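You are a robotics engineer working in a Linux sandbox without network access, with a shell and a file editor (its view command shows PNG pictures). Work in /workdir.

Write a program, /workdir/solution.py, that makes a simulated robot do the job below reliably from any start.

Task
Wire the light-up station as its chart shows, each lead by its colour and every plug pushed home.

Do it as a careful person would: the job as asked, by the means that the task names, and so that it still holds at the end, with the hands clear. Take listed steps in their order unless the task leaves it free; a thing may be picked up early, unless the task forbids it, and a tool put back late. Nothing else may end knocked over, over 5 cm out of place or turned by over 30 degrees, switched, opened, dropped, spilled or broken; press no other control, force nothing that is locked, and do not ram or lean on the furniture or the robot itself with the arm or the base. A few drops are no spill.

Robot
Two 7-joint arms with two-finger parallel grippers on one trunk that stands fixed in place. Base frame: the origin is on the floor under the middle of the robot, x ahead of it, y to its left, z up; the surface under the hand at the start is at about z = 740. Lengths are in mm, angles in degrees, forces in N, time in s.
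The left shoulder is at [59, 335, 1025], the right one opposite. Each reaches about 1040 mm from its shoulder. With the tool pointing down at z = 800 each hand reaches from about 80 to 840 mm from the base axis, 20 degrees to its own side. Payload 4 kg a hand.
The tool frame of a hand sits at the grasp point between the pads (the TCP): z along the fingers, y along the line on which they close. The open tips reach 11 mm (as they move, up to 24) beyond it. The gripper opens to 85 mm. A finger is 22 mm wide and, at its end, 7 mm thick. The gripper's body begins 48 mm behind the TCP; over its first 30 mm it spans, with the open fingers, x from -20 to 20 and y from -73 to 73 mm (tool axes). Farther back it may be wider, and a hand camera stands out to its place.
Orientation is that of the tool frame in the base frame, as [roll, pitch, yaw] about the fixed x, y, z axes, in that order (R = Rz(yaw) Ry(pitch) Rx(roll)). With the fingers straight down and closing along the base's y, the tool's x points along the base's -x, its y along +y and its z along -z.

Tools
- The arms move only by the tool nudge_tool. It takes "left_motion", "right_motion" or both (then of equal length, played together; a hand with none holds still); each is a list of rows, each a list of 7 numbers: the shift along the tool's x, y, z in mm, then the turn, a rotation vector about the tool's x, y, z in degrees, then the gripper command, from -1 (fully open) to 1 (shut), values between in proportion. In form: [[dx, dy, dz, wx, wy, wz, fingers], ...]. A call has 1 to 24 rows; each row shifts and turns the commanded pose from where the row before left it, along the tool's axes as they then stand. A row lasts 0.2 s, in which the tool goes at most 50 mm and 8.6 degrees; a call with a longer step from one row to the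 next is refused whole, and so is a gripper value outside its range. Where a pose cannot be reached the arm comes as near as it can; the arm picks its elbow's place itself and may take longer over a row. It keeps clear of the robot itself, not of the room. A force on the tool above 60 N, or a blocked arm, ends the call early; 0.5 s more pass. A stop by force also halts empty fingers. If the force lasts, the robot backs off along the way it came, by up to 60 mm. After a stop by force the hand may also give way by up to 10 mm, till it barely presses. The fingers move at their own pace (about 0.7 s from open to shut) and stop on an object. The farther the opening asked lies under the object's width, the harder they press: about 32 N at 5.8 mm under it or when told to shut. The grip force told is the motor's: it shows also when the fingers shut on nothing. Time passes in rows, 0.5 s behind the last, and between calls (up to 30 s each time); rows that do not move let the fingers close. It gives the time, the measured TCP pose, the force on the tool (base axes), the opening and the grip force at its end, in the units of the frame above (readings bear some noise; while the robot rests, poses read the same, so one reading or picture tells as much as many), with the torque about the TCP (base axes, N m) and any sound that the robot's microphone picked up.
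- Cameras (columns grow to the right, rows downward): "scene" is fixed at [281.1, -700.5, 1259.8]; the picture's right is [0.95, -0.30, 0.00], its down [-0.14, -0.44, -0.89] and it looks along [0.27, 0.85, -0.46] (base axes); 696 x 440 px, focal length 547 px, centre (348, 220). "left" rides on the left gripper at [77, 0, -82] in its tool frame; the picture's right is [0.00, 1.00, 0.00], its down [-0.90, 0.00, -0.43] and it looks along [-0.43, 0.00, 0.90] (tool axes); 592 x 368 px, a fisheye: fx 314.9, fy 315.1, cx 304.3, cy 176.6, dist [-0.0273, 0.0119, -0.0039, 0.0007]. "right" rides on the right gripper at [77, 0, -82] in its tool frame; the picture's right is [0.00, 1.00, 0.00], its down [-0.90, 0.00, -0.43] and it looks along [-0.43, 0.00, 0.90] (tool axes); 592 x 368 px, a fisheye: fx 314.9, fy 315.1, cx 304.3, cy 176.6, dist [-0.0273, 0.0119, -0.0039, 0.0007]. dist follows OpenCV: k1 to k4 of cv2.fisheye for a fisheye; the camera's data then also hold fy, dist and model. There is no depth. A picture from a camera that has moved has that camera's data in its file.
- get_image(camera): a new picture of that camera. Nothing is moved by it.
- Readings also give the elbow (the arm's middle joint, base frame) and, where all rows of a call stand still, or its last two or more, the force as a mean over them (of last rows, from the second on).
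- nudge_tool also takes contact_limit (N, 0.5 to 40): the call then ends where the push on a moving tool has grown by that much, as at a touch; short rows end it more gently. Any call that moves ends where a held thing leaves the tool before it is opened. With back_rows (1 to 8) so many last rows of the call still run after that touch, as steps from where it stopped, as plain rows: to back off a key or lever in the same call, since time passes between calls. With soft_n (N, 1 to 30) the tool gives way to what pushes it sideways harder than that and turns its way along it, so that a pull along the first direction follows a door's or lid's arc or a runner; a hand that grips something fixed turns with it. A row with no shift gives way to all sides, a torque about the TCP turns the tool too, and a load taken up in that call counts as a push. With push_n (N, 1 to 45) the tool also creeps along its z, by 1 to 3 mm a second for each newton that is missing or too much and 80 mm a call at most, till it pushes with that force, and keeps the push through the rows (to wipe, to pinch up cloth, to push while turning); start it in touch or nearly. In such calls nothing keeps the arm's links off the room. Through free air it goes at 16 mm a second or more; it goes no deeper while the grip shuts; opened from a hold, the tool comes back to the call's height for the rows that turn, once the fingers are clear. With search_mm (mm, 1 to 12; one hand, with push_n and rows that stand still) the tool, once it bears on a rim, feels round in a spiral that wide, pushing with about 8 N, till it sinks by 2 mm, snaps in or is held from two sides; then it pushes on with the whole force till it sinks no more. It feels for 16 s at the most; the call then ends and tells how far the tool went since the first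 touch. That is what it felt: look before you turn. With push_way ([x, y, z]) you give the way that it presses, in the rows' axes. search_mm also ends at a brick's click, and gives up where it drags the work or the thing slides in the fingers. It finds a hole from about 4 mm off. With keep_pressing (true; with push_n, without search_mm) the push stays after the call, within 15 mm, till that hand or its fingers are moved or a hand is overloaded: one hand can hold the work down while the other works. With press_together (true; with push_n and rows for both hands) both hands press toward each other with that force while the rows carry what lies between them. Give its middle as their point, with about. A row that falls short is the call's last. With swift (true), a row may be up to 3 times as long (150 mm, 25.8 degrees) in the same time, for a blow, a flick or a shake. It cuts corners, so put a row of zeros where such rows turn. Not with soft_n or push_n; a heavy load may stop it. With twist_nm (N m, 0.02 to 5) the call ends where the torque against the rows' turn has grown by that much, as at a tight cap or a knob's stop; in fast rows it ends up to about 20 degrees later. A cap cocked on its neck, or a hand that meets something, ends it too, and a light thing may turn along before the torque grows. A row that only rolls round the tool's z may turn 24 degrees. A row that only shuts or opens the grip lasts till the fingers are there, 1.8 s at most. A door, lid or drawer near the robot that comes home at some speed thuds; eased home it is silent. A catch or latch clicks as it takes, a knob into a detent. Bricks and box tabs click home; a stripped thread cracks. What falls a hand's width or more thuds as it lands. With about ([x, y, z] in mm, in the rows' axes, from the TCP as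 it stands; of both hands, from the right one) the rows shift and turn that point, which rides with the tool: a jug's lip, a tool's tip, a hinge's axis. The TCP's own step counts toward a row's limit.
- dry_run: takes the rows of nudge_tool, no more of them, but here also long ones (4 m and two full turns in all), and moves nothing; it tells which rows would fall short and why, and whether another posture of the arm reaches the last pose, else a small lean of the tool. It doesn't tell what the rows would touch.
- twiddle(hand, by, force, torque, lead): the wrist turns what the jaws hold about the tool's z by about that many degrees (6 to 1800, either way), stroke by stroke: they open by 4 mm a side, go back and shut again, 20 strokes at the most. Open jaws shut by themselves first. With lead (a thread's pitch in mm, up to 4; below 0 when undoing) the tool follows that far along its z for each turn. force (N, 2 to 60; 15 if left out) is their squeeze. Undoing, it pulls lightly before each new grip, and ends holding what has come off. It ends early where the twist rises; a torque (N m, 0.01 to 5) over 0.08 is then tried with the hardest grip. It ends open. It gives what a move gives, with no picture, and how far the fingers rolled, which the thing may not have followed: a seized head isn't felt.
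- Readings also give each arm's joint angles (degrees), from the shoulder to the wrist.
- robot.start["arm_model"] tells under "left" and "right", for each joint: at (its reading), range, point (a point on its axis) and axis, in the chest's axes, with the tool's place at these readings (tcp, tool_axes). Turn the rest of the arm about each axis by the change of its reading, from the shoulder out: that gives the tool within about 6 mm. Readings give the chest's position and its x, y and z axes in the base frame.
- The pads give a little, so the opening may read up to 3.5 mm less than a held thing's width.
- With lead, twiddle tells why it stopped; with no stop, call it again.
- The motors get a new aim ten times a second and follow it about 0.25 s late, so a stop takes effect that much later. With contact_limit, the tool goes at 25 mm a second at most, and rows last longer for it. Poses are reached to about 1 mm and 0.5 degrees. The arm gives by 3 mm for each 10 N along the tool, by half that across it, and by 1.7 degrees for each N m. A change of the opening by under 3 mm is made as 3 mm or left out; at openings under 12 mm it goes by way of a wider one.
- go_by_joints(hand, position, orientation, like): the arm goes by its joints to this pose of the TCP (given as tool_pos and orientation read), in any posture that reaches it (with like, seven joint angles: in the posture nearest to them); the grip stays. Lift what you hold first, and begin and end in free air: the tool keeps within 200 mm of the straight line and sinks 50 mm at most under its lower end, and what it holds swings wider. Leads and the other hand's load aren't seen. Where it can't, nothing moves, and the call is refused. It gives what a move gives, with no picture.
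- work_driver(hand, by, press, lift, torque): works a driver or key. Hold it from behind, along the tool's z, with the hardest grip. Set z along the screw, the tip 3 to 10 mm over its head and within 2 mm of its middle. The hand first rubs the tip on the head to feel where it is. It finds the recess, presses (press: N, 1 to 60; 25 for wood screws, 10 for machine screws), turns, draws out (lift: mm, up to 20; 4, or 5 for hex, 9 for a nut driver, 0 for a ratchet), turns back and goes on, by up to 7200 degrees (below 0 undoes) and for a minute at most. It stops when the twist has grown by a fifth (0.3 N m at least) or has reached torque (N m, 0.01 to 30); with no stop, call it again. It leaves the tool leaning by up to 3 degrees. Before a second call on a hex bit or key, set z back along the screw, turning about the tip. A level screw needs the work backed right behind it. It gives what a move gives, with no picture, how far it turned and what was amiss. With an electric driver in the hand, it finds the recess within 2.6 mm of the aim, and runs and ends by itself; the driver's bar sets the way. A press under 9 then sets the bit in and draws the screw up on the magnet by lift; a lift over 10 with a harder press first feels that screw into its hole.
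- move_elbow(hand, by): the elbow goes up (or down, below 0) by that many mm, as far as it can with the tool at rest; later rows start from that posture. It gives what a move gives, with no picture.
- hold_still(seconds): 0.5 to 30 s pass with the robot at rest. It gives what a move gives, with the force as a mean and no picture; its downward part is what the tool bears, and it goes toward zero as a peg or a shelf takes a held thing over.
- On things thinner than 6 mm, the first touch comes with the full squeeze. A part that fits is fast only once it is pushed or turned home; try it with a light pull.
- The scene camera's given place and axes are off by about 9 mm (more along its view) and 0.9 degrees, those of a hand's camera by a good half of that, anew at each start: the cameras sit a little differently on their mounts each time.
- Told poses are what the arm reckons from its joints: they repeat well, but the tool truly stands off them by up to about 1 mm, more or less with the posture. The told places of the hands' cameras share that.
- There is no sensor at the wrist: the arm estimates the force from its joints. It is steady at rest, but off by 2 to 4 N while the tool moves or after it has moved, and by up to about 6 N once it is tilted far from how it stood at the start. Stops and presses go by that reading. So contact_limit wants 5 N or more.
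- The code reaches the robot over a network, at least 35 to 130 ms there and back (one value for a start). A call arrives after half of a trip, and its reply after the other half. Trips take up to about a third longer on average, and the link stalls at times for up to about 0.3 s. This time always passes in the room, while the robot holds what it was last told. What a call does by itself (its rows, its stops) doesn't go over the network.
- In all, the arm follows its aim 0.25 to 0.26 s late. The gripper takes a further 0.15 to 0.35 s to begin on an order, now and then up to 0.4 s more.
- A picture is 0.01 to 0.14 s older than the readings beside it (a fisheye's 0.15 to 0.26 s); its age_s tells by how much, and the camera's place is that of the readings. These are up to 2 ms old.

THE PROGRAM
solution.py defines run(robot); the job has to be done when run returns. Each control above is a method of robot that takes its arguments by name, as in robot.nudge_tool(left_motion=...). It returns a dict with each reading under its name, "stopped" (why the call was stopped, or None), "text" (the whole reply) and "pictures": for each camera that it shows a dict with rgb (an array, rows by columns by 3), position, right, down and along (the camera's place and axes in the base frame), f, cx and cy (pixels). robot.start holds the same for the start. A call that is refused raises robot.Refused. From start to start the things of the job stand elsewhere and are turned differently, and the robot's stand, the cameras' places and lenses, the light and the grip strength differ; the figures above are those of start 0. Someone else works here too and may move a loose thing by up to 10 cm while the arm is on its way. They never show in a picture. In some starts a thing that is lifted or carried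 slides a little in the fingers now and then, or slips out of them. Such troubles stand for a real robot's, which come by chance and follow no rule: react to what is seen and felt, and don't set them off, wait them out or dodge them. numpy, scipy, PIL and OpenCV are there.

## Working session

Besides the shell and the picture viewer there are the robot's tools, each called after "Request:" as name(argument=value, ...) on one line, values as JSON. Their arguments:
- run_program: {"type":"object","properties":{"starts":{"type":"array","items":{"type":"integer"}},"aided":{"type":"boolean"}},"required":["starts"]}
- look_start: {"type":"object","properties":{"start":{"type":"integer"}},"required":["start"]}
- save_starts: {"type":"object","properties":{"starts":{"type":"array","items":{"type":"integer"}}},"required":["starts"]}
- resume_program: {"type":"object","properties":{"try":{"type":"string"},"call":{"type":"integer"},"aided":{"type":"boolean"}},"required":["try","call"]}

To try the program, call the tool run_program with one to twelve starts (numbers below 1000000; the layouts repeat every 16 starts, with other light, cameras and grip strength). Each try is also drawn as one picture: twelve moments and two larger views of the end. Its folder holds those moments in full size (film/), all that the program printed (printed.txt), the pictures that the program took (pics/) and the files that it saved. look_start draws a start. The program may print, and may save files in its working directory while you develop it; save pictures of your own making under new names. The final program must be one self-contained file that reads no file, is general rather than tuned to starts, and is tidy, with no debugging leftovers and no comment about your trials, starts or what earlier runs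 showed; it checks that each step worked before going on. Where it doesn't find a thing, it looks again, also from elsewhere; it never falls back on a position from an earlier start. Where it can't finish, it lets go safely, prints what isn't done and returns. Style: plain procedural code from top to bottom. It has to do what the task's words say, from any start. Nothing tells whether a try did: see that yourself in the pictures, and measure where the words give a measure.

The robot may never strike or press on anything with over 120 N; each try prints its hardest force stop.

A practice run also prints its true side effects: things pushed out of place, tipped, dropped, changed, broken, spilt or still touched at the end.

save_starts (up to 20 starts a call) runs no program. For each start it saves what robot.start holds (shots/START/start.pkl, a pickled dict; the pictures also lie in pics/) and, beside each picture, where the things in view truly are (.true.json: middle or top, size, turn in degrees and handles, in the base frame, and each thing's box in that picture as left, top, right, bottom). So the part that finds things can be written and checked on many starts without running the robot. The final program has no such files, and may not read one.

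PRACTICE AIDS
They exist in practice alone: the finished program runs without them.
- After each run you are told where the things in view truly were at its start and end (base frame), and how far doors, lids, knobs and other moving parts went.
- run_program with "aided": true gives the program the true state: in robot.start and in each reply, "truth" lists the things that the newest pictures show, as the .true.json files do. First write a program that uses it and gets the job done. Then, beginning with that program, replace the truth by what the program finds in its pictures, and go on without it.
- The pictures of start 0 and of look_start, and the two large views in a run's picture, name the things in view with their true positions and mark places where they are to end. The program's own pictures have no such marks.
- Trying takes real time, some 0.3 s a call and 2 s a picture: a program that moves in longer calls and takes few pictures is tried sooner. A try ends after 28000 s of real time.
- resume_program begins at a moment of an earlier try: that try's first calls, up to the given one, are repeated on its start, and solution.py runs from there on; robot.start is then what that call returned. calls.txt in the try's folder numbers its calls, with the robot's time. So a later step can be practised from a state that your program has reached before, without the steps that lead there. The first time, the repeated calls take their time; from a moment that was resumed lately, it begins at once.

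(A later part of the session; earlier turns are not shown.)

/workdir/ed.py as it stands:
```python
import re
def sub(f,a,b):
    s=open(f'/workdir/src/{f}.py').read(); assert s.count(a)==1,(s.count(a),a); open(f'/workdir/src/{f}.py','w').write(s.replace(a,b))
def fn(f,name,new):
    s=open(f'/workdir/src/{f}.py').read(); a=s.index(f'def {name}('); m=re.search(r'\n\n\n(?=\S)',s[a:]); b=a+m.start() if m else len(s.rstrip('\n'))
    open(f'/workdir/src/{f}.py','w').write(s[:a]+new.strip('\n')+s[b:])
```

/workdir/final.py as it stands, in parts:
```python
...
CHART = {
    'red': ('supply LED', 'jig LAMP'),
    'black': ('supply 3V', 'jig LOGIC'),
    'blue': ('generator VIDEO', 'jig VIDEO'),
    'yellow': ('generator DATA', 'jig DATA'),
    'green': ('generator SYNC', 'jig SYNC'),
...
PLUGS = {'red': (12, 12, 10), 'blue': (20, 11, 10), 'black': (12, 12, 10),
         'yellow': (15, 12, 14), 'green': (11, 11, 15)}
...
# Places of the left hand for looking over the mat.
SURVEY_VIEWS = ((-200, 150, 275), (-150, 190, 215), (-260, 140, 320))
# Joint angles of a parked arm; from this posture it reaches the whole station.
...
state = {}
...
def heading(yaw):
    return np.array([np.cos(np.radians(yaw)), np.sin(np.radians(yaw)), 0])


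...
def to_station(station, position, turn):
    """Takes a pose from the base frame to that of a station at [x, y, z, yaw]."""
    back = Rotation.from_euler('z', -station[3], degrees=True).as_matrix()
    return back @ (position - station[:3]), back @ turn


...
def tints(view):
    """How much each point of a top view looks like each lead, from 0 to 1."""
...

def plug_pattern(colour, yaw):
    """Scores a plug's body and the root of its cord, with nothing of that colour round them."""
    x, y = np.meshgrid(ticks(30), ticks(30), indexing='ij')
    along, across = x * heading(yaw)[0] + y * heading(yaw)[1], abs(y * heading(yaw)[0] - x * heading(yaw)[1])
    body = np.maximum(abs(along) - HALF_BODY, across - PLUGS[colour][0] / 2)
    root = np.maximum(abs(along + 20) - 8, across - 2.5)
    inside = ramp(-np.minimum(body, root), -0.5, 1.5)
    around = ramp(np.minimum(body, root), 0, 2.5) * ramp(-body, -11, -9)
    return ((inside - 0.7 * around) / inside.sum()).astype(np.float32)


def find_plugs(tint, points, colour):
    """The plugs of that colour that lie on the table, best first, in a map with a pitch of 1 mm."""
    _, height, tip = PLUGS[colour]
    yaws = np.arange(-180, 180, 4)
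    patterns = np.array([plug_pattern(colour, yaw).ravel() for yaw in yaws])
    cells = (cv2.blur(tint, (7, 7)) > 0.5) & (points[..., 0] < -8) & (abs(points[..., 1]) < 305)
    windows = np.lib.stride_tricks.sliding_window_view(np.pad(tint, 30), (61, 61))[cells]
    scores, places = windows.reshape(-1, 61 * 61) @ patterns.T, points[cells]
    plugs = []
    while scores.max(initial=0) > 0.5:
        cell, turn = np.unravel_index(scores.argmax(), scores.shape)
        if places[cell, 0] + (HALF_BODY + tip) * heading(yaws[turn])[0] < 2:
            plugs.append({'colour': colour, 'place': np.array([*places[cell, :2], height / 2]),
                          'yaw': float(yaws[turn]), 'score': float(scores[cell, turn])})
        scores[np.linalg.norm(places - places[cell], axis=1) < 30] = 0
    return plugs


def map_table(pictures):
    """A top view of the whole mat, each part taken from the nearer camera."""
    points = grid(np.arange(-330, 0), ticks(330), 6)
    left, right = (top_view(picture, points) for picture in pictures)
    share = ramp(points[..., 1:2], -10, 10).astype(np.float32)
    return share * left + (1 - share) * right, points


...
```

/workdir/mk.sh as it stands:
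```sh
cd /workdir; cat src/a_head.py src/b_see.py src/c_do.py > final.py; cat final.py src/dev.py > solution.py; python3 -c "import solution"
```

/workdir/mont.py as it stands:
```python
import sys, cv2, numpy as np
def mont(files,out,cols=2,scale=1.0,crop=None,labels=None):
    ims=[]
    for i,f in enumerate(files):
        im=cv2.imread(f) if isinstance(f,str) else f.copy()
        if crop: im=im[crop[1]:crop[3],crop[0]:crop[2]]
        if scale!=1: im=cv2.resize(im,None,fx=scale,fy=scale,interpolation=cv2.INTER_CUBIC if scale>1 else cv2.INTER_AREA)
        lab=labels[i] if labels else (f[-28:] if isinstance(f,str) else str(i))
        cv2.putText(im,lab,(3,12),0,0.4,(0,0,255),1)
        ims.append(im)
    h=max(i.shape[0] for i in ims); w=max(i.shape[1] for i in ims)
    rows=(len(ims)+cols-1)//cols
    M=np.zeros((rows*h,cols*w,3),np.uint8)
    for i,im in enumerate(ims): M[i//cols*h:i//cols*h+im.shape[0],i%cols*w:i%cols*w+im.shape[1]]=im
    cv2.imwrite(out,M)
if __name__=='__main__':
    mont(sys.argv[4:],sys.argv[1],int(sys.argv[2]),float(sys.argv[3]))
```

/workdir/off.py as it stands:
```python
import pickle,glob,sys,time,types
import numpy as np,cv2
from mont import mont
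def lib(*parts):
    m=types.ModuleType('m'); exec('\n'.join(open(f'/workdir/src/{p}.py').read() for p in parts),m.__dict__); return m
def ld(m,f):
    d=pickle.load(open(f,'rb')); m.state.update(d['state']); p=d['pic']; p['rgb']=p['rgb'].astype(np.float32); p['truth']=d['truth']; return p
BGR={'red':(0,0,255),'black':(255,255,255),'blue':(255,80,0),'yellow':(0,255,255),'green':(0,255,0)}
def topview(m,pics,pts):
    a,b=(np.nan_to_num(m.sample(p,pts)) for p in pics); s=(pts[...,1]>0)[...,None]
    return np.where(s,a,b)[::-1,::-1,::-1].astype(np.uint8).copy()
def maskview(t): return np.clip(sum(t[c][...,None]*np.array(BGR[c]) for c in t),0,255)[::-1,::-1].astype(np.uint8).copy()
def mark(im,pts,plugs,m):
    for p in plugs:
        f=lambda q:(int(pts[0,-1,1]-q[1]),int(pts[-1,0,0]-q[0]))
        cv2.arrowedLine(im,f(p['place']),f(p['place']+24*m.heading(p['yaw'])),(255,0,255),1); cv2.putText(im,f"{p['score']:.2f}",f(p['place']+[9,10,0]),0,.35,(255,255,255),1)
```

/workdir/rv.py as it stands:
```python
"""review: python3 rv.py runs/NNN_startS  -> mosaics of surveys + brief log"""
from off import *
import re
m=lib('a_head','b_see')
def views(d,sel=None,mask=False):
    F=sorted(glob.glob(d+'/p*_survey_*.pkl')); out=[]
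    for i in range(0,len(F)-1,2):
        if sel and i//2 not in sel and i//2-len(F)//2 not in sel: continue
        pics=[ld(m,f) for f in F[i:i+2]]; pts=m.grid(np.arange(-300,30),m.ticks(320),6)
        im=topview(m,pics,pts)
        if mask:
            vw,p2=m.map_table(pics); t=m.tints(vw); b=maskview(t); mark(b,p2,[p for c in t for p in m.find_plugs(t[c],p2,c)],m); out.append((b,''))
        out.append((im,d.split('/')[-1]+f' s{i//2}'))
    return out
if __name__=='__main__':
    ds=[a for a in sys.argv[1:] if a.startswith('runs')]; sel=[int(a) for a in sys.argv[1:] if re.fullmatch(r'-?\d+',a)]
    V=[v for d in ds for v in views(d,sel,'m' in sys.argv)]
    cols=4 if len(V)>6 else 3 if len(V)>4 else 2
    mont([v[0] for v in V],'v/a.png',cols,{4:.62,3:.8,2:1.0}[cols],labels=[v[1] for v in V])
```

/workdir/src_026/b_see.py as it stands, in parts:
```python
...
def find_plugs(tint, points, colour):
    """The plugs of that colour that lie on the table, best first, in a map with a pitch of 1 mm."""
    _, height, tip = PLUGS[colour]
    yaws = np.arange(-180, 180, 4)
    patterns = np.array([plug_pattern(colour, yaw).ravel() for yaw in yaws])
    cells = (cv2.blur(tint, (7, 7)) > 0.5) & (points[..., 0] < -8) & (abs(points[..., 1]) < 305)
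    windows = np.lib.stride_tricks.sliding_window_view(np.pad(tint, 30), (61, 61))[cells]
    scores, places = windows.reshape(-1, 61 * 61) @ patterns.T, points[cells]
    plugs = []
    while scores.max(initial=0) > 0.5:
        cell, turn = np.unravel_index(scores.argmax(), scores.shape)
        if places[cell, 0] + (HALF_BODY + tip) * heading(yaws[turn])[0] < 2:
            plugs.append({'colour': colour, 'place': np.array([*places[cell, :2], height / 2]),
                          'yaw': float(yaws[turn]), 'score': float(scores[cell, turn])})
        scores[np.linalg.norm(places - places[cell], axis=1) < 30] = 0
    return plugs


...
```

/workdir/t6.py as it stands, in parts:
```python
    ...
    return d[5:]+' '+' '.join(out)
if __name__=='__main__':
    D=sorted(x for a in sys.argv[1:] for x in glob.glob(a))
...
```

Request:
run_program(starts=[15,17,31,34,10,6])

```text
start 15: the program ran to its end; ended at 696 s after 456 calls; force stops 0; side effects: none; picture: runs/028_start15/film.png
truly, at the start (base frame, mm): red lead middle [622.0, -64.0, 742.0]; red plug middle [636.0, 137.0, 746.0], turned -4.0 degrees; red plug middle [607.0, -265.0, 746.0], turned 176.0 degrees; blue lead middle [532.0, -56.0, 744.0]; blue plug middle [515.0, 144.0, 745.0], turned 3.0 degrees; blue plug middle [540.0, -257.0, 745.0], turned 178.0 degrees; black lead middle [550.0, -51.0, 742.0]; black plug middle [595.0, 145.0, 746.0], turned -15.0 degrees; black plug middle [495.0, -244.0, 746.0], turned 170.0 degrees; yellow lead middle [465.0, -132.0, 742.0]; yellow plug middle [460.0, 71.0, 746.0], turned 1.0 degrees; yellow plug middle [468.0, -335.0, 746.0], turned -179.0 degrees; green lead middle [429.0, -138.0, 742.0]; green plug middle [430.0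, 65.0, 745.0], turned 0.0 degrees; green plug middle [427.0, -342.0, 745.0], turned 180.0 degrees
truly, at the end (base frame, mm): red lead middle [541.0, 23.0, 759.0]; red plug middle [646.0, 75.0, 777.0], turned -90.0 degrees; red plug middle [646.0, -34.0, 777.0], turned -90.0 degrees; blue lead middle [540.0, -196.0, 758.0]; blue plug middle [646.0, -166.0, 776.0], turned -90.0 degrees; blue plug middle [646.0, -230.0, 776.0], turned -89.0 degrees; black lead middle [540.0, 64.0, 759.0]; black plug middle [646.0, 117.0, 776.0], turned -90.0 degrees; black plug middle [646.0, 10.0, 776.0], turned -90.0 degrees; yellow lead middle [543.0, -199.0, 760.0]; yellow plug middle [648.0, -122.0, 776.0], turned -90.0 degrees; yellow plug middle [648.0, -272.0, 776.0], turned -90.0 degrees; green lead middle [567.0, -218.0, 768.0]; green plug middle [648.0, -78.0, 776.0], turned -90.0 degrees; green plug middle [648.0, -356.0, 776.0], turned -90.0 degrees; brass guide plate middle [500.0, -545.0, 744.0], turned -86.0 degrees
All five leads are plugged in.

start 17: the program ran to its end; ended at 788 s after 551 calls; force stops 0; side effects: none; picture: runs/028_start17/film.png
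truly, at the start (base frame, mm): red lead middle [630.0, -17.0, 742.0]; red plug middle [637.0, 185.0, 746.0], turned -2.0 degrees; red plug middle [621.0, -218.0, 746.0], turned 178.0 degrees; blue lead middle [548.0, 16.0, 742.0]; blue plug middle [547.0, 217.0, 745.0], turned 0.0 degrees; blue plug middle [547.0, -185.0, 745.0], turned -180.0 degrees; black lead middle [515.0, -3.0, 742.0]; black plug middle [515.0, 199.0, 746.0], turned 0.0 degrees; black plug middle [514.0, -204.0, 746.0], turned 180.0 degrees; yellow lead middle [473.0, 48.0, 742.0]; yellow plug middle [475.0, 251.0, 746.0], turned -1.0 degrees; yellow plug middle [469.0, -155.0, 746.0], turned 179.0 degrees; green lead middle [412.0, -38.0, 742.0]; green plug middle [422.0, 165.0, 745.0], turned -3.0 degrees; green plug middle [400.0, -241.0, 745.0], turned 177.0 degrees; brass guide plate middle [500.0, -445.0, 744.0], turned -86.0 degrees
truly, at the end (base frame, mm): red lead middle [541.0, 119.0, 757.0]; red plug middle [646.0, 175.0, 776.0], turned -90.0 degrees; red plug middle [646.0, 66.0, 776.0], turned -90.0 degrees; blue lead middle [532.0, -148.0, 755.0]; blue plug middle [646.0, -130.0, 776.0], turned -90.0 degrees; blue plug middle [619.0, -140.0, 745.0], turned -54.0 degrees; black lead middle [536.0, 172.0, 751.0]; black plug middle [636.0, 226.0, 746.0], turned -100.0 degrees; black plug middle [646.0, 110.0, 776.0], turned -90.0 degrees; yellow lead middle [503.0, -22.0, 749.0]; yellow plug middle [648.0, -22.0, 776.0], turned -90.0 degrees; yellow plug middle [466.0, -150.0, 746.0], turned -172.0 degrees; green lead middle [567.0, -117.0, 768.0]; green plug middle [648.0, 22.0, 776.0], turned -90.0 degrees; green plug middle [648.0, -256.0, 776.0], turned -90.0 degrees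; brass guide plate middle [500.0, -445.0, 744.0], turned -86.0 degrees
Not plugged in: black to supply 3V, blue to jig VIDEO, yellow to generator DATA

start 31: the program ran to its end; ended at 712 s after 464 calls; force stops 0; side effects: none; picture: runs/028_start31/film.png
truly, at the start (base frame, mm): red lead middle [622.0, -64.0, 742.0]; red plug middle [636.0, 137.0, 746.0], turned -4.0 degrees; red plug middle [607.0, -264.0, 746.0], turned 176.0 degrees; blue lead middle [532.0, -56.0, 744.0]; blue plug middle [515.0, 144.0, 745.0], turned 3.0 degrees; blue plug middle [540.0, -256.0, 745.0], turned 178.0 degrees; black lead middle [550.0, -51.0, 742.0]; black plug middle [595.0, 145.0, 746.0], turned -15.0 degrees; black plug middle [495.0, -243.0, 746.0], turned 170.0 degrees; yellow lead middle [465.0, -132.0, 742.0]; yellow plug middle [460.0, 71.0, 746.0], turned 1.0 degrees; yellow plug middle [468.0, -335.0, 746.0], turned -179.0 degrees; green lead middle [429.0, -138.0, 742.0]; green plug middle [430.0, 65.0, 745.0], turned 0.0 degrees; green plug middle [427.0, -342.0, 745.0], turned 180.0 degrees; brass guide plate middle [500.0, -545.0, 744.0], turned -86.0 degrees
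truly, at the end (base frame, mm): red lead middle [541.0, 20.0, 758.0]; red plug middle [646.0, 75.0, 777.0], turned -90.0 degrees; red plug middle [646.0, -34.0, 776.0], turned -90.0 degrees; blue lead middle [540.0, -196.0, 758.0]; blue plug middle [646.0, -166.0, 775.0], turned -91.0 degrees; blue plug middle [646.0, -230.0, 776.0], turned -90.0 degrees; black lead middle [540.0, 64.0, 759.0]; black plug middle [646.0, 117.0, 776.0], turned -90.0 degrees; black plug middle [646.0, 10.0, 776.0], turned -90.0 degrees; yellow lead middle [543.0, -198.0, 760.0]; yellow plug middle [648.0, -122.0, 776.0], turned -90.0 degrees; yellow plug middle [648.0, -272.0, 776.0], turned -90.0 degrees; green lead middle [567.0, -217.0, 767.0]; green plug middle [648.0, -78.0, 776.0], turned -90.0 degrees; green plug middle [648.0, -356.0, 776.0], turned -90.0 degrees; brass guide plate middle [500.0, -545.0, 744.0], turned -86.0 degrees
All five leads are plugged in.

start 34: the program ran to its end; ended at 698 s after 455 calls; force stops 0; side effects: none; picture: runs/028_start34/film.png
truly, at the start (base frame, mm): red lead middle [619.0, 96.0, 742.0]; red plug middle [606.0, 297.0, 746.0], turned 3.0 degrees; red plug middle [630.0, -104.0, 746.0], turned -177.0 degrees; blue lead middle [562.0, 82.0, 742.0]; blue plug middle [566.0, 283.0, 745.0], turned -1.0 degrees; blue plug middle [557.0, -119.0, 745.0], turned 179.0 degrees; black lead middle [505.0, 134.0, 742.0]; black plug middle [499.0, 335.0, 746.0], turned 2.0 degrees; black plug middle [510.0, -67.0, 746.0], turned -178.0 degrees; yellow lead middle [459.0, 105.0, 742.0]; yellow plug middle [458.0, 308.0, 746.0], turned 0.0 degrees; yellow plug middle [459.0, -98.0, 746.0], turned -180.0 degrees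; green lead middle [415.0, 125.0, 742.0]; green plug middle [417.0, 329.0, 745.0], turned -1.0 degrees; green plug middle [411.0, -78.0, 745.0], turned 179.0 degrees; brass guide plate middle [500.0, -345.0, 744.0], turned -86.0 degrees
truly, at the end (base frame, mm): red lead middle [539.0, 212.0, 751.0]; red plug middle [646.0, 275.0, 776.0], turned -90.0 degrees; red plug middle [639.0, 161.0, 768.0], turned -77.0 degrees; blue lead middle [540.0, 4.0, 758.0]; blue plug middle [646.0, 34.0, 776.0], turned -90.0 degrees; blue plug middle [646.0, -30.0, 776.0], turned -89.0 degrees; black lead middle [540.0, 264.0, 759.0]; black plug middle [646.0, 317.0, 776.0], turned -90.0 degrees; black plug middle [646.0, 210.0, 776.0], turned -91.0 degrees; yellow lead middle [543.0, 2.0, 760.0]; yellow plug middle [648.0, 78.0, 776.0], turned -90.0 degrees; yellow plug middle [648.0, -72.0, 776.0], turned -90.0 degrees; green lead middle [567.0, -17.0, 767.0]; green plug middle [648.0, 122.0, 776.0], turned -90.0 degrees; green plug middle [648.0, -156.0, 776.0], turned -90.0 degrees; brass guide plate middle [500.0, -345.0, 744.0], turned -86.0 degrees
Not plugged in: red to jig LAMP

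start 10: the program ran to its end; ended at 631 s after 427 calls; force stops 0; side effects: none; picture: runs/028_start10/film.png
truly, at the start (base frame, mm): red lead middle [669.0, -22.0, 742.0]; red plug middle [681.0, 179.0, 746.0], turned -4.0 degrees; red plug middle [655.0, -223.0, 746.0], turned 176.0 degrees; blue lead middle [599.0, -95.0, 742.0]; blue plug middle [607.0, 106.0, 745.0], turned -2.0 degrees; blue plug middle [590.0, -295.0, 745.0], turned 178.0 degrees; black lead middle [563.0, -31.0, 742.0]; black plug middle [561.0, 170.0, 746.0], turned 0.0 degrees; black plug middle [562.0, -233.0, 746.0], turned -180.0 degrees; yellow lead middle [518.0, -62.0, 742.0]; yellow plug middle [517.0, 141.0, 746.0], turned 0.0 degrees; yellow plug middle [517.0, -265.0, 746.0], turned -180.0 degrees; green lead middle [478.0, -10.0, 742.0]; green plug middle [484.0, 193.0, 745.0], turned -2.0 degrees; green plug middle [470.0, -214.0, 745.0], turned 178.0 degrees; brass guide plate middle [550.0, -495.0, 744.0], turned -86.0 degrees
truly, at the end (base frame, mm): red lead middle [591.0, 70.0, 758.0]; red plug middle [696.0, 125.0, 776.0], turned -90.0 degrees; red plug middle [696.0, 16.0, 776.0], turned -90.0 degrees; blue lead middle [590.0, -146.0, 756.0]; blue plug middle [696.0, -115.0, 775.0], turned -90.0 degrees; blue plug middle [696.0, -180.0, 776.0], turned -90.0 degrees; black lead middle [590.0, 114.0, 760.0]; black plug middle [696.0, 167.0, 776.0], turned -90.0 degrees; black plug middle [696.0, 60.0, 776.0], turned -90.0 degrees; yellow lead middle [610.0, -133.0, 763.0]; yellow plug middle [698.0, -222.0, 776.0], turned -90.0 degrees; yellow plug middle [698.0, -72.0, 776.0], turned 90.0 degrees; green lead middle [618.0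, -167.0, 767.0]; green plug middle [698.0, -28.0, 776.0], turned -90.0 degrees; green plug middle [699.0, -306.0, 776.0], turned -90.0 degrees; brass guide plate middle [550.0, -495.0, 744.0], turned -86.0 degrees
All five leads are plugged in.

start 6: the program ran to its end; ended at 605 s after 412 calls; force stops 0; side effects: none; picture: runs/028_start6/film.png
truly, at the start (base frame, mm): red lead middle [620.0, -43.0, 742.0]; red plug middle [631.0, 158.0, 746.0], turned -4.0 degrees; red plug middle [607.0, -244.0, 746.0], turned 176.0 degrees; blue lead middle [536.0, 51.0, 742.0]; blue plug middle [505.0, 249.0, 745.0], turned 15.0 degrees; blue plug middle [562.0, -148.0, 745.0], turned -171.0 degrees; black lead middle [511.0, -29.0, 742.0]; black plug middle [508.0, 172.0, 746.0], turned 2.0 degrees; black plug middle [511.0, -230.0, 746.0], turned -180.0 degrees; yellow lead middle [468.0, -41.0, 742.0]; yellow plug middle [459.0, 162.0, 746.0], turned 2.0 degrees; yellow plug middle [475.0, -244.0, 746.0], turned -178.0 degrees; green lead middle [428.0, 15.0, 742.0]; green plug middle [411.0, 217.0, 745.0], turned 4.0 degrees; green plug middle [443.0, -188.0, 745.0], turned -176.0 degrees; brass guide plate middle [500.0, -445.0, 744.0], turned -86.0 degrees
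truly, at the end (base frame, mm): red lead middle [541.0, 119.0, 758.0]; red plug middle [646.0, 175.0, 776.0], turned -90.0 degrees; red plug middle [646.0, 66.0, 776.0], turned -91.0 degrees; blue lead middle [540.0, -98.0, 758.0]; blue plug middle [646.0, -66.0, 776.0], turned -90.0 degrees; blue plug middle [646.0, -130.0, 776.0], turned -90.0 degrees; black lead middle [540.0, 163.0, 759.0]; black plug middle [646.0, 217.0, 776.0], turned -90.0 degrees; black plug middle [646.0, 110.0, 776.0], turned -90.0 degrees; yellow lead middle [543.0, -98.0, 760.0]; yellow plug middle [648.0, -22.0, 776.0], turned -90.0 degrees; yellow plug middle [648.0, -172.0, 776.0], turned -90.0 degrees; green lead middle [567.0, -117.0, 767.0]; green plug middle [648.0, 22.0, 776.0], turned -90.0 degrees; green plug middle [648.0, -256.0, 776.0], turned -90.0 degrees; brass guide plate middle [500.0, -445.0, 744.0], turned -86.0 degrees
All five leads are plugged in.
```

```bash
cd /workdir; sed -i 's/\[:1300\]/[:2200]/' br.py; python3 br.py 'runs/028_start17' 'runs/028_start34' runs/028_start10; python3 rv.py runs/028_start17 7 8 9 10 11 12 13 -1
```

```text
028_start10 ! nosearch [709.5 -49.1 739.9 0.1] ! nosearch ! nosearch [709.8 -49. 739.8 0.1] s0:10 rake(red [-27 229] 84 0) s1:10 BLUE + + s2:8 RED + + <POP 225 wire> ! pulled jig VIDEO 0 s3:6 ! hide s4:6 recheck recheck recheck recheck s5:7 BLUE + s6:6 ! moved YELLOW TAKE-FAIL s7:6 YELLOW ! DROP at socket generator DATA X PLUG-FAIL put_back ! DROP at socket jig DATA X PLUG-FAIL put_back s8:6 BLACK + + s9:4 YELLOW + s10:3 YELLOW + s11:2 GREEN + + s12:0
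028_start17 ! nosearch [659.6 0.2 740. 0.1] ! nosearch ! nosearch [659.4 1. 739.9 0.1] s0:10 rake(red [-21 183] 84 0) s1:10 RED + + s2:8 BLUE ! DROP at socket generator VIDEO X PLUG-FAIL put_back ! DROP at socket jig VIDEO X PLUG-FAIL put_back s3:8 ! hide s4:8 BLUE + s5:6 s6:6 ! moved s7:6 BLACK + + <POP 346 wire> ! pulled supply 3V 0 s8:4 s9:4 s10:4 recheck recheck recheck <POP 422 recheck> + recheck recheck s11:4 s12:5 s13:4 BLUE TAKE-FAIL s14:4 s15:4 s16:4 BLUE TAKE-FAIL s17:4 s18:6 rake(black [-12 53] 136 0) s19:4 s20:5 s21:4 BLUE TAKE-FAIL s22:4 s23:5 s24:4 BLUE TAKE-FAIL s25:4 s26:5 s27:4 BLUE TAKE-FAIL s28:4 s29:5 s30:4 YELLOW + s31:3 s32:4 s33:3 GREEN ! slide [ 1.5  0.  -1.8] x1.3 + + s34:1 s35:2 s36:1
028_start34 J ! nosearch J [660.1 101.3 739.9 -0.1] ! nosearch ! nosearch [659.6 100. 740. 0.] s0:10 rake(red [ -29 -205] -84 0) s1:10 BLUE + ! DROP at socket jig VIDEO X PLUG-FAIL put_back s2:9 BLUE ! slide [-0.7  0.   0.7] x2.7 x2.4 + s3:8 ! hide s4:8 RED + + <POP 310 wire> ! pulled jig LAMP 0 s5:6 recheck recheck recheck recheck s6:6 ! moved s7:6 s8:6 BLACK ! slide [-3.7  0.  -1.6] + + J s9:4 s10:4 s11:4 YELLOW + ! DROP at socket jig DATA X PLUG-FAIL put_back s12:3 s13:3 s14:3 YELLOW + s15:2 s16:2 s17:2 GREEN + + s18:0 s19:0 s20:0
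```

View /workdir/v/a.png

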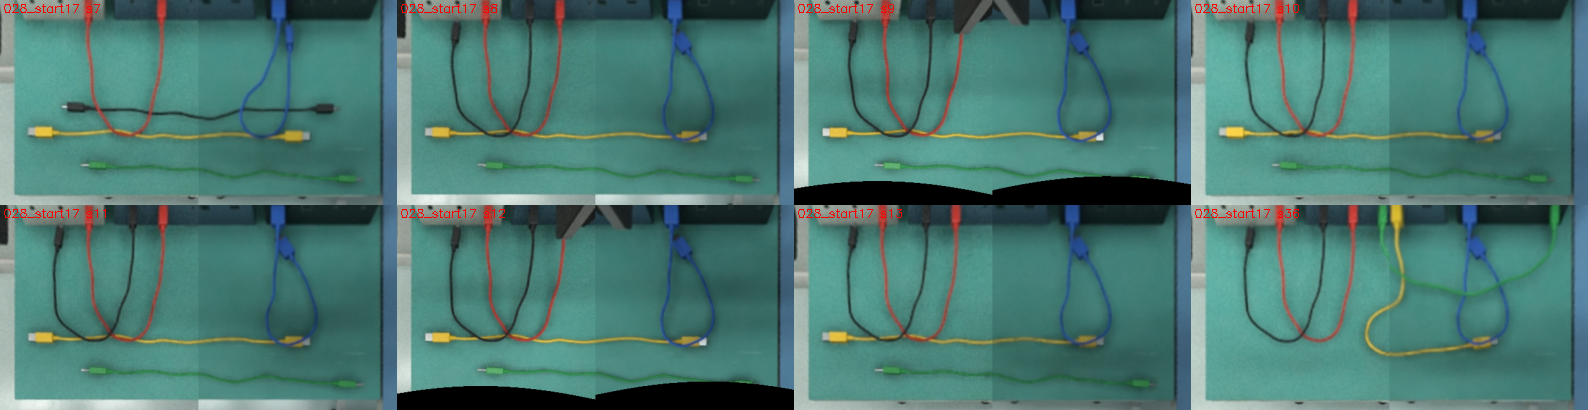

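```bash
cd /workdir; for d in runs/*; do [ -f $d/log.txt ] || continue; a=$(grep -c "left the tool" $d/log.txt); b=$(grep -c "^< take None" $d/log.txt); c=$(grep -c "^! [Da-z]" $d/log.txt); t=$(grep -c thud $d/log.txt); [ $((a+b+t)) -gt 0 ] && echo -n "${d#runs/}:left$a,tf$b,thud$t,inj$c  "; done; echo; ls runs | wc -l; cat > t8.py <<'EOF'
from off import *
m=lib('a_head','b_see','c_do')
d=sys.argv[1]
F=sorted(glob.glob(d+'/p*_survey_*.pkl')); V=[]
for k in map(int,sys.argv[2:]):
    i=2*k
    pics=[ld(m,f) for f in F[i:i+2]]
    v,pts=m.map_table(pics); t=m.tints(v); S={c:m.find_plugs(t[c],pts,c) for c in t}
    print(k,{c:[(p['place'][:2].tolist(),p['yaw'],round(p['score'],2)) for p in S[c]] for c in S})
    b=maskview(t); mark(b,pts,[p for c in t for p in S[c]],m); V.append(b); V.append(topview(m,pics,pts))
mont(V,'v/a.png',2,1.0)
EOF
python3 t8.py runs/028_start17 11 12
```

```text
012_start1:left1,tf12,thud0,inj0  014_start0:left0,tf8,thud0,inj0  014_start1:left0,tf1,thud0,inj0  023_start3:left0,tf0,thud1,inj3  023_start5:left0,tf0,thud1,inj2  023_start7:left0,tf0,thud1,inj3  023_start9:left0,tf0,thud1,inj3  024_start15:left0,tf1,thud0,inj14  024_start17:left1,tf0,thud0,inj13  024_start18:left0,tf1,thud0,inj13  026_start15:left0,tf3,thud0,inj12  026_start31:left3,tf1,thud0,inj10  027_start0:left0,tf0,thud2,inj2  027_start10:left0,tf1,thud2,inj3  027_start12:left0,tf0,thud1,inj4  027_start13:left0,tf0,thud1,inj2  027_start15:left0,tf1,thud1,inj5  027_start8:left0,tf0,thud1,inj2  028_start10:left0,tf1,thud0,inj8  028_start17:left0,tf5,thud0,inj9  028_start31:left1,tf1,thud0,inj10  028_start6:left0,tf1,thud0,inj11  
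91
11 {'red': [], 'blue': [([-39.0, -140.0], 32.0, 0.7)], 'black': [], 'yellow': [([-185.0, 248.0], 88.0, 0.96)], 'green': [([-259.0, -239.0], -92.0, 0.95), ([-238.0, 162.0], 88.0, 0.95)]}
12 {'red': [], 'blue': [([-38.0, -139.0], 36.0, 0.72)], 'black': [([-12.0, 53.0], 136.0, 0.72)], 'yellow': [([-184.0, 248.0], 88.0, 0.97), ([-190.0, -151.0], -92.0, 0.56)], 'green': [([-238.0, 162.0], 88.0, 0.96)]}
```

View /workdir/v/a.png

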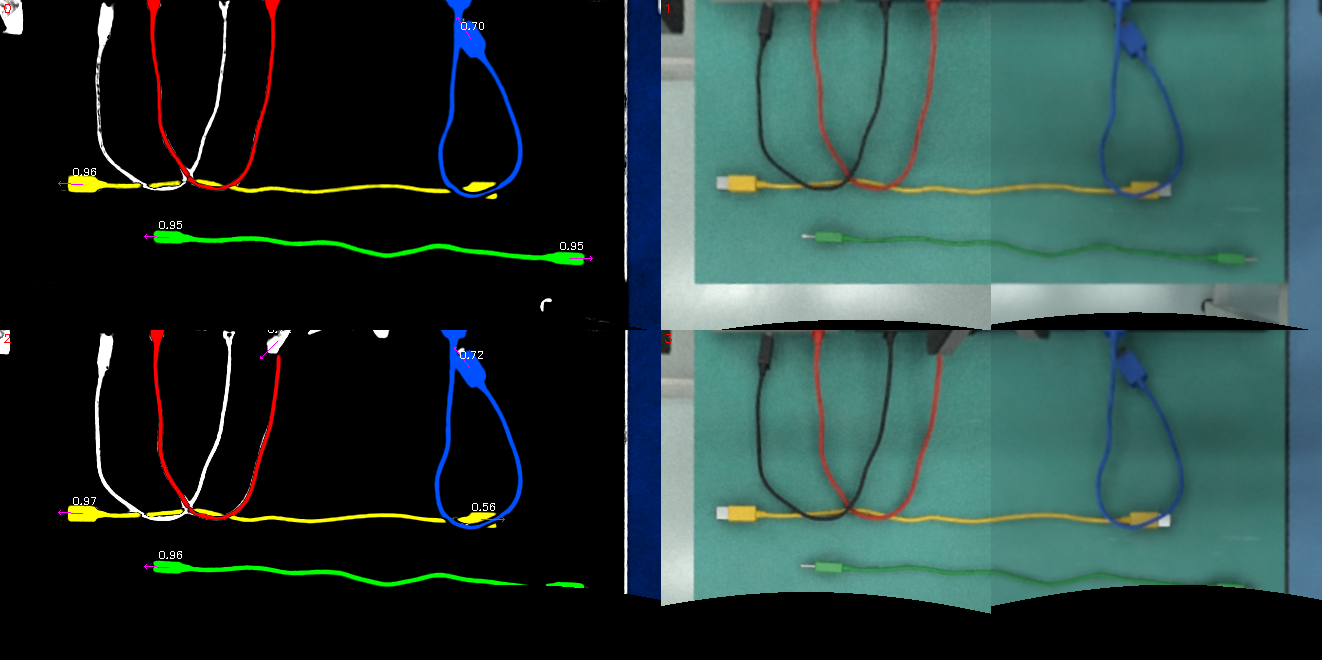

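```bash
cd /workdir; python3 br.py runs/028_start31 runs/026_start31 runs/024_start17 | cut -c1-900; for r in 028_start31 026_start31 024_start17; do echo == $r; grep -B3 -A1 "left the tool" runs/$r/log.txt | sed -E 's/ J\[[^]]*\]//g; s/ +/ /g' | cut -c1-230 | head -9; done
```

```text
024_start17 ! nosearch [659.4 0.1 740. -0.] ! nosearch ! nosearch [659.5 0.9 739.9 0.1] s0:10 ! hide s1:10 rake(red [-21 183] 84 0) s2:10 RED ! slide [-2.8  0.  -1.2] + + s3:8 ! hide s4:7 ! hide s5:8 BLUE + ! slide [0.2 0.  0.7] + <POP 243 wire> ! pulled generator VIDEO 0 s6:6 ! moved recheck <LEFT 271 press> X8 recheck X14 recheck X14 recheck X14 s7:6 BLACK + ! slide [0.2 0.  3.9] + s8:4 YELLOW ! slide [ 3.1  0.  -1.8] + ! slide [-1.8  0.   2.7] +2 s9:2 GREEN + + s10:0
026_start31 J ! nosearch [658.8 -98.8 739.9 0.] ! nosearch ! nosearch J [658.1 -97.7 740.2 -0.2] s0:10 blue>black rake(red [-23 236] 84 0) s1:10 blue>black shift(red [ -50 -166] -92 0) [ -50 -205 6] s2:10 blue>black shift(black [-163 -146] -100 0) [-170 -155 6] s3:10 blue>black ! hide s4:10 blue>black shift(red [ -50 -205] -88 0) [ -50 -215 6] s5:10 blue>black RED ! slide [ 0.2  0.  -0.3] + + s6:8 blue>black ! moved BLUE TAKE-FAIL s7:8 blue>black BLUE <LEFT 312 carry> put_back put_back s8:8 blue>black BLUE + + <POP 395 wire> ! pulled supply LED 1 s9:6 recheck recheck recheck recheck s10:7 RED + s11:6 BLACK + ! slide [-0.5  0.   1.6] + s12:4 YELLOW + + s13:2 GREEN + + s14:0
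028_start31 J ! nosearch [658.8 -98.6 739.9 0.] ! nosearch ! nosearch J [657.8 -97.4 740.3 -0.2] s0:10 blue>black rake(red [-23 236] 84 0) s1:10 blue>black shift(red [ -50 -166] -92 0) [ -50 -205 6] s2:10 blue>black shift(black [-162 -146] -96 0) [-160 -160 6] s3:10 blue>black ! hide s4:10 blue>black shift(red [ -48 -205] -88 0) [ -50 -215 6] s5:10 blue>black RED ! slide [ 0.2  0.  -0.3] + + s6:8 blue>black ! moved BLUE TAKE-FAIL s7:8 blue>black BLUE <LEFT 319 carry> put_back put_back s8:8 blue>black BLUE + + <POP 410 wire> ! pulled supply LED 1 s9:6 recheck recheck recheck recheck s10:7 RED + s11:6 BLACK + ! slide [-0.5  0.   1.6] + s12:4 YELLOW + + s13:2 GREEN + + s14:0
== 028_start31
 316 take r [-117.6 -154.4 28.2] [-88. -0.1 -0.1] F[ 1.1 -1.4 -0.4] o28.4 
 317 take r [-117.6 -154.4 28.2] [-88. -0.1 -0.1] F[ 0.9 -1.4 -0.5] o20.0 
< take <r blue generator VIDEO [-88. 0. 0.]>
 319 carry l [-149.8 234.5 75.6] [92. 20. -0.1] F[1. 1.2 0.1] o0.0 r [-122.3 -154.4 73.6] [-88. -0.1 -0.1] F[ 0.7 -1.4 -3.6] o20.0 stopped in row 2 (left hand): the held thing left the tool; the comman
 319 carry r [-123.5 -154.8 73.5] [-88. -0.1 -0.1] F[ 0.8 -1.3 -3.3] o20.0 
== 026_start31
 309 take r [-119. -155.4 27.2] [-83.9 0.2 -0.2] F[-0.7 -0.3 -2.2] o28.4 
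 310 take r [-118.9 -155.3 27.4] [-84.4 0.2 -0.2] F[-1. -0.5 -1.8] o20.0 
< take <r blue generator VIDEO [-84. 0. 0.]>
 312 carry l [-148.4 235.2 75.7] [92.1 19.8 0. ] F[-1.1 1.1 -1.8] o20.0 r [-123.9 -155.5 73.2] [-84.4 0.2 -0.1] F[ 0. -1.5 -3.1] o0.0 stopped in row 2 (right hand): the held thing left the tool; the comma
 312 carry l [-148.4 235.3 75.5] [92.1 19.8 0. ] F[-1.1 1.2 -1.8] o20.0 stopped in row 1 (right hand): the held thing left the tool; the comma
 313 carry l [-231. 234.8 84.1] [92. 19.8 -0.2] F[0.8 2.1 0.7] o0.0 stopped in row 5 (left hand): the held thing left the tool; the comman
> put_back <r blue generator VIDEO [-84. 0. 0.]>
== 024_start17
 268 press r [ -13.5 -130.4 61.7] [ 0.5 -4.9 0. ] F[-19. -2.1 3.3] o20.0 
 269 press r [ -14.6 -131.1 61.7] [ 2.7 -1.7 0.3] F[-19. -0.7 -0.3] o20.0 
 270 press r [ -14.3 -130. 62. ] [-1. -1.6 0.3] F[-18.6 -0.9 1.7] o20.0 
 271 press r [ -10.9 -122.8 65.6] [ 0.6 -0.6 0.5] F[ 0.3 -1.5 -0.5] o0.0 stopped in row 4 (right hand): the held thing left the tool; the comma
 272 press r [ -10.7 -122. 65. ] [ 0.1 -0.5 -0.1] F[-5.2 -3. 0.8] o0.0 
```

```bash
cd /workdir; cat > t9.py <<'EOF'
from off import *
from multiprocessing import Pool
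import re
def job(d):
    m=lib('a_head','b_see')
    src=open('src/b_see.py').read().replace("[0] < 2:","[0] < 99:")
    exec(src,m.__dict__)
    F=sorted(glob.glob(d+'/p*_survey_*.pkl')); out=[]
    for i in range(0,len(F)-1,2):
        pics=[ld(m,f) for f in F[i:i+2]]
        if not m.state.get('home'): continue
        z=m.to_station(m.state['left']['station'],*pics[0]['tool'])[0][2]
        v,pts=m.map_table(pics); t=m.tints(v)
        for c in t:
            for p in m.find_plugs(t[c],pts,c):
                tip=p['place'][0]+(14+m.PLUGS[c][2])*m.heading(p['yaw'])[0]
                if p['place'][0]>-40: out.append((round(tip,1),d[5:],i//2,round(z),c,p['place'][:2].tolist(),p['yaw'],round(p['score'],2)))
    return out
if __name__=='__main__':
    D=sorted(x for a in sys.argv[1:] for x in glob.glob(a))
    with Pool(3) as p: R=sorted(x for r in p.map(job,D) for x in r)
    print(len(R))
    import collections
    seen=collections.Counter()
    for r in R:
        k=(r[1],r[4],r[3])
        seen[k]+=1
        if r[0]<14 and seen[k]==1: print(*r)
EOF
time python3 t9.py 'runs/028*' 'runs/027*' 'runs/017*' | head -70
```

```text
939
-59.4 028_start17 24 320 blue [-39.0, -140.0] -148.0 0.69
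-53.4 028_start34 5 275 black [-33.0, -302.0] 148.0 0.51
-53.4 028_start34 12 274 black [-34.0, -304.0] 144.0 0.53
-51.4 028_start34 3 273 black [-32.0, -303.0] 144.0 0.53
-36.2 027_start13 2 274 red [-37.0, -194.0] -88.0 0.85
-33.5 027_start13 3 275 red [-36.0, -193.0] -84.0 0.84
-30.3 028_start17 29 215 black [-13.0, 51.0] 136.0 0.68
-29.3 028_start17 12 214 black [-12.0, 53.0] 136.0 0.72
-28.1 028_start6 4 215 black [-12.0, -36.0] -132.0 0.66
-27.4 028_start10 4 215 black [-9.0, -44.0] -140.0 0.53
-27.1 028_start17 26 213 black [-11.0, 54.0] 132.0 0.66
-24.5 017_start76 4 275 black [-35.0, 251.0] 64.0 0.91
-22.5 027_start12 4 275 black [-33.0, 252.0] 64.0 0.92
-22.5 027_start12 5 274 black [-33.0, 252.0] 64.0 0.92
-19.6 028_start17 9 215 blue [-39.0, -139.0] 36.0 0.73
-19.6 028_start17 26 213 blue [-39.0, -139.0] 36.0 0.71
-19.6 028_start17 32 214 blue [-39.0, -139.0] 36.0 0.72
-18.6 028_start17 8 275 blue [-39.0, -140.0] 32.0 0.7
-18.6 028_start17 14 276 blue [-39.0, -140.0] 32.0 0.7
-16.4 028_start34 2 275 blue [-39.0, -67.0] -20.0 0.87
-4.8 027_start15 6 275 black [-9.0, 304.0] -80.0 0.52
-4.8 028_start15 9 275 black [-9.0, 304.0] -80.0 0.51
-4.8 028_start15 13 274 black [-9.0, 304.0] -80.0 0.51
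-3.2 027_start15 10 274 black [-9.0, 304.0] -76.0 0.53
-2.6 017_start76 5 274 black [-10.0, 304.0] -72.0 0.55
0.5 028_start10 3 274 blue [-23.0, -61.0] -12.0 0.88
0.5 028_start10 4 215 blue [-23.0, -61.0] -12.0 0.84
0.5 028_start10 5 276 blue [-23.0, -61.0] -12.0 0.87
2.8 028_start17 10 319 black [-21.0, 225.0] -8.0 0.94
2.8 028_start17 11 275 black [-21.0, 225.0] -8.0 0.94
2.8 028_start17 14 276 black [-21.0, 225.0] -8.0 0.94
2.8 028_start17 16 321 black [-21.0, 225.0] -8.0 0.95
2.8 028_start17 21 320 black [-21.0, 225.0] -8.0 0.94
2.8 028_start17 31 274 black [-21.0, 225.0] -8.0 0.94
3.0 028_start6 4 215 red [-21.0, 52.0] 0.0 0.53
7.4 028_start34 7 215 black [-13.0, -45.0] 32.0 0.63
7.4 028_start34 13 214 black [-13.0, -46.0] 32.0 0.63
8.0 027_start2 8 275 black [-16.0, 106.0] 0.0 0.51
8.4 028_start34 19 216 black [-12.0, -47.0] 32.0 0.66
9.0 028_start34 19 216 red [-15.0, 49.0] 0.0 0.79
9.7 028_start34 19 216 green [-19.0, 4.0] 8.0 0.54
9.8 028_start34 11 320 red [-14.0, 56.0] 8.0 0.85
9.8 028_start34 20 319 red [-14.0, 56.0] 8.0 0.84
9.9 017_start64 2 274 blue [-14.0, -130.0] 4.0 0.56
9.9 017_start64 3 276 blue [-14.0, -130.0] 4.0 0.57
9.9 017_start64 3 276 red [-14.0, 177.0] -4.0 0.67
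9.9 017_start64 4 275 blue [-14.0, -130.0] 4.0 0.56
9.9 017_start65 2 275 red [-14.0, 178.0] -4.0 0.62
9.9 017_start65 3 274 blue [-14.0, -129.0] 4.0 0.55
9.9 017_start65 3 274 red [-14.0, 178.0] -4.0 0.63
9.9 017_start65 5 275 blue [-14.0, -129.0] 4.0 0.57
9.9 017_start66 2 275 blue [-14.0, -131.0] 4.0 0.57
9.9 017_start66 3 274 blue [-14.0, -130.0] 4.0 0.55
9.9 017_start66 3 274 red [-14.0, 177.0] -4.0 0.61
9.9 017_start66 5 274 black [-14.0, 222.0] -4.0 0.56
9.9 017_start68 3 275 blue [-14.0, -129.0] 4.0 0.55
9.9 017_start68 4 274 blue [-14.0, -129.0] 4.0 0.54
9.9 017_start68 5 274 red [-14.0, 177.0] -4.0 0.66
9.9 017_start68 6 274 black [-14.0, 223.0] -4.0 0.57
9.9 017_start72 3 275 red [-14.0, 59.0] 4.0 0.64
9.9 017_start72 4 275 blue [-14.0, -130.0] 4.0 0.54
9.9 017_start72 5 275 black [-14.0, 223.0] -4.0 0.59
9.9 017_start74 2 274 black [-12.0, 296.0] 24.0 0.57
9.9 017_start74 2 274 blue [-14.0, -129.0] 4.0 0.56
9.9 017_start74 3 275 black [-12.0, 294.0] 24.0 0.57
9.9 017_start74 3 275 blue [-14.0, -128.0] 4.0 0.53
9.9 017_start74 3 275 red [-14.0, 177.0] -4.0 0.61
9.9 017_start76 4 275 red [-14.0, 177.0] -4.0 0.63
9.9 017_start76 5 274 red [-14.0, 177.0] -4.0 0.63Exception ignored on flushing sys.stdout:
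BrokenPipeError: [Errno 32] Broken pipe

real	0m27.744s
user	0m53.681s
sys	0m1.112s
```

```bash
cd /workdir; cat > t10.py <<'EOF'
import re,glob,numpy as np,sys
for d in sorted(x for a in sys.argv[1:] for x in glob.glob(a)):
    try: L=open(d+'/log.txt').read().splitlines()
    except: continue
    prev=None; touched=set(); out=[]; n=0
    for l in L:
        m=re.match(r'> (take|rake) \((\w+)',l)
        if m: touched.add(m.group(2))
        if l.startswith('< survey'):
            P={}
            for c,x,y in re.findall(r'\((\w+) \[ *(-?\d+)\. +(-?\d+)\.\]',l): P.setdefault(c,[]).append((int(x),int(y)))
            P={c:np.array(sorted(v,key=lambda p:p[1])) for c,v in P.items()}
            if prev:
                for c in P:
                    if c in prev and c not in touched and len(P[c])==len(prev[c])==2:
                        e=P[c]-prev[c]
                        if np.abs(e).max()>25: out.append(f's{n} {c} {e.tolist()}')
            prev=P; touched=set(); n+=1
    if out: print(d[5:],*out)
EOF
python3 t10.py 'runs/01[3-7]*' 'runs/023*' 'runs/027*'; ls runs/017_start78; head -c 600 runs/017_start78/printed.txt
```

```text
023_start11 s5 green [[0, -1], [9, -189]] s6 green [[0, 1], [-9, 189]]
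023_start9 s5 green [[10, 162], [0, 1]] s6 green [[-11, -163], [0, 0]]
calls.txt
film
film.png
log.txt
p001_calibrate_left.pkl
p002_calibrate_left.pkl
p003_calibrate_left.pkl
p004_calibrate_left.pkl
p005_calibrate_left.pkl
p006_calibrate_left.pkl
p007_calibrate_left.pkl
p008_calibrate_left.pkl
p009_calibrate_right.pkl
p010_calibrate_right.pkl
p011_calibrate_right.pkl
p012_calibrate_right.pkl
p013_calibrate_right.pkl
p014_calibrate_right.pkl
p015_calibrate_right.pkl
p016_calibrate_right.pkl
p017_survey_left.pkl
p018_survey_right.pkl
p019_survey_left.pkl
p020_survey_right.pkl
p021_take_right.pkl
p022_survey_left.pkl
p023_survey_right.pkl
p024_take_right.pkl
p025_survey_left.pkl
p026_survey_right.pkl
p027_take_left.pkl
p028_take_right.pkl
p029_survey_left.pkl
p030_survey_right.pkl
p031_take_left.pkl
p032_take_right.pkl
p033_survey_left.pkl
p034_survey_right.pkl
p035_take_left.pkl
p036_take_right.pkl
p037_survey_left.pkl
p038_survey_right.pkl
p039_take_left.pkl
p040_take_right.pkl
p041_survey_left.pkl
p042_survey_right.pkl
p043_take_left.pkl
p044_take_right.pkl
p045_survey_left.pkl
p046_survey_right.pkl
pics
printed.txt
solution.py
All five leads are plugged in.
```

```bash
cd /workdir; cp -r src src_028; cat > e.py <<'EOF'
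from ed import *
sub('b_see',"heading(yaws[turn])[0] < 2:","heading(yaws[turn])[0] < 6:")
sub('a_head',"(-150, 190, 215)","(-165, 115, 245)")
sub('b_see','''def plug_pattern(''','''def uncovered(tint, colour):
    """A lead's tint, with the gaps filled in where another cord lies across it."""
    others = cv2.dilate(sum(tint[other] for other in tint if other != colour), np.ones((5, 5), np.uint8))
    closed = cv2.morphologyEx(tint[colour], cv2.MORPH_CLOSE, cv2.getStructuringElement(cv2.MORPH_ELLIPSE, (13, 13)))
    return np.maximum(tint[colour], np.minimum(closed, others))


def plug_pattern(''')
EOF
python3 e.py; cat > t9.py <<'EOF'
from off import *
from multiprocessing import Pool
def job(d):
    m=lib('a_head','b_see')
    F=sorted(glob.glob(d+'/p*_survey_*.pkl')); out=[]; lo=[]
    for i in range(0,len(F)-1,2):
        pics=[ld(m,f) for f in F[i:i+2]]
        z=m.to_station(m.state['left']['station'],*pics[0]['tool'])[0][2]
        if z<230: continue
        v,pts=m.map_table(pics); t=m.tints(v)
        for c in t:
            n=sum(s not in m.state['home'] for s in m.CHART[c])
            A=m.find_plugs(t[c],pts,c); B=m.find_plugs(m.uncovered(t,c),pts,c)
            f=lambda P:[(*map(int,p['place'][:2]),int(p['yaw']),round(p['score'],2)) for p in P]
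            a,b=f(A),f(B)
            lo.append((min([p[3] for p in a[:n]]+[1]),min([p[3] for p in b[:n]]+[1]),max([p[3] for p in a[n:]]+[0]),max([p[3] for p in b[n:]]+[0])))
            S=lambda x:sorted(x[:n],key=lambda p:p[1])
            if len(a[:n])!=len(b[:n]) or any(max(abs(p[0]-q[0]),abs(p[1]-q[1]),abs(p[2]-q[2])/3)>3 for p,q in zip(S(a),S(b))) or lo[-1][3]>max(0.65,lo[-1][2]+0.03): out.append(f'{d[5:]} {i//2} {c} {n} {a[:n+1]} -> {b[:n+1]}')
    return out[:3],lo
if __name__=='__main__':
    D=sorted(x for a in sys.argv[1:] for x in glob.glob(a))
    with Pool(3) as p: R=p.map(job,D)
    for r in R:
        for l in r[0]: print(l)
    L=np.array([x for r in R for x in r[1]]); print(len(L)); print(np.percentile(L,[0,1,5,95,99,100],axis=0).round(2))
EOF
time python3 t9.py 'runs/028*' 'runs/027*' 'runs/017*' 'runs/023*' 'runs/026*' | head -60
```

```text
023_start9 5 green 2 [(-213, 250, 84, 0.95), (-236, 11, -84, 0.53)] -> [(-213, 250, 84, 0.95), (-246, -151, -92, 0.78), (-235, 11, -80, 0.51)]
026_start15 14 black 1 [(-66, 21, -16, 0.63), (-9, 304, -76, 0.56)] -> [(-46, 15, -16, 0.79), (-9, 304, -76, 0.56)]
026_start15 15 black 1 [(-66, 21, -16, 0.63)] -> [(-46, 15, -16, 0.75)]
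027_start2 3 green 2 [(-243, 225, 88, 0.96), (-249, -152, -92, 0.5)] -> [(-243, 225, 88, 0.96), (-248, -174, -88, 0.67)]
028_start17 8 blue 1 [(-39, -140, 32, 0.7)] -> [(-40, -140, -148, 0.68)]
028_start17 8 yellow 2 [(-184, 248, 88, 0.95)] -> [(-184, 248, 88, 0.95), (-190, -152, -96, 0.64)]
028_start17 11 yellow 2 [(-185, 248, 88, 0.96)] -> [(-185, 248, 88, 0.96), (-190, -153, -96, 0.64)]
1680
[[0.5  0.54 0.   0.  ]
 [0.7  0.68 0.   0.  ]
 [0.86 0.85 0.   0.  ]
 [1.   1.   0.55 0.54]
 [1.   1.   0.62 0.62]
 [1.   1.   0.95 0.95]]
real	1m28.332s
user	2m51.487s
sys	0m3.207s
```

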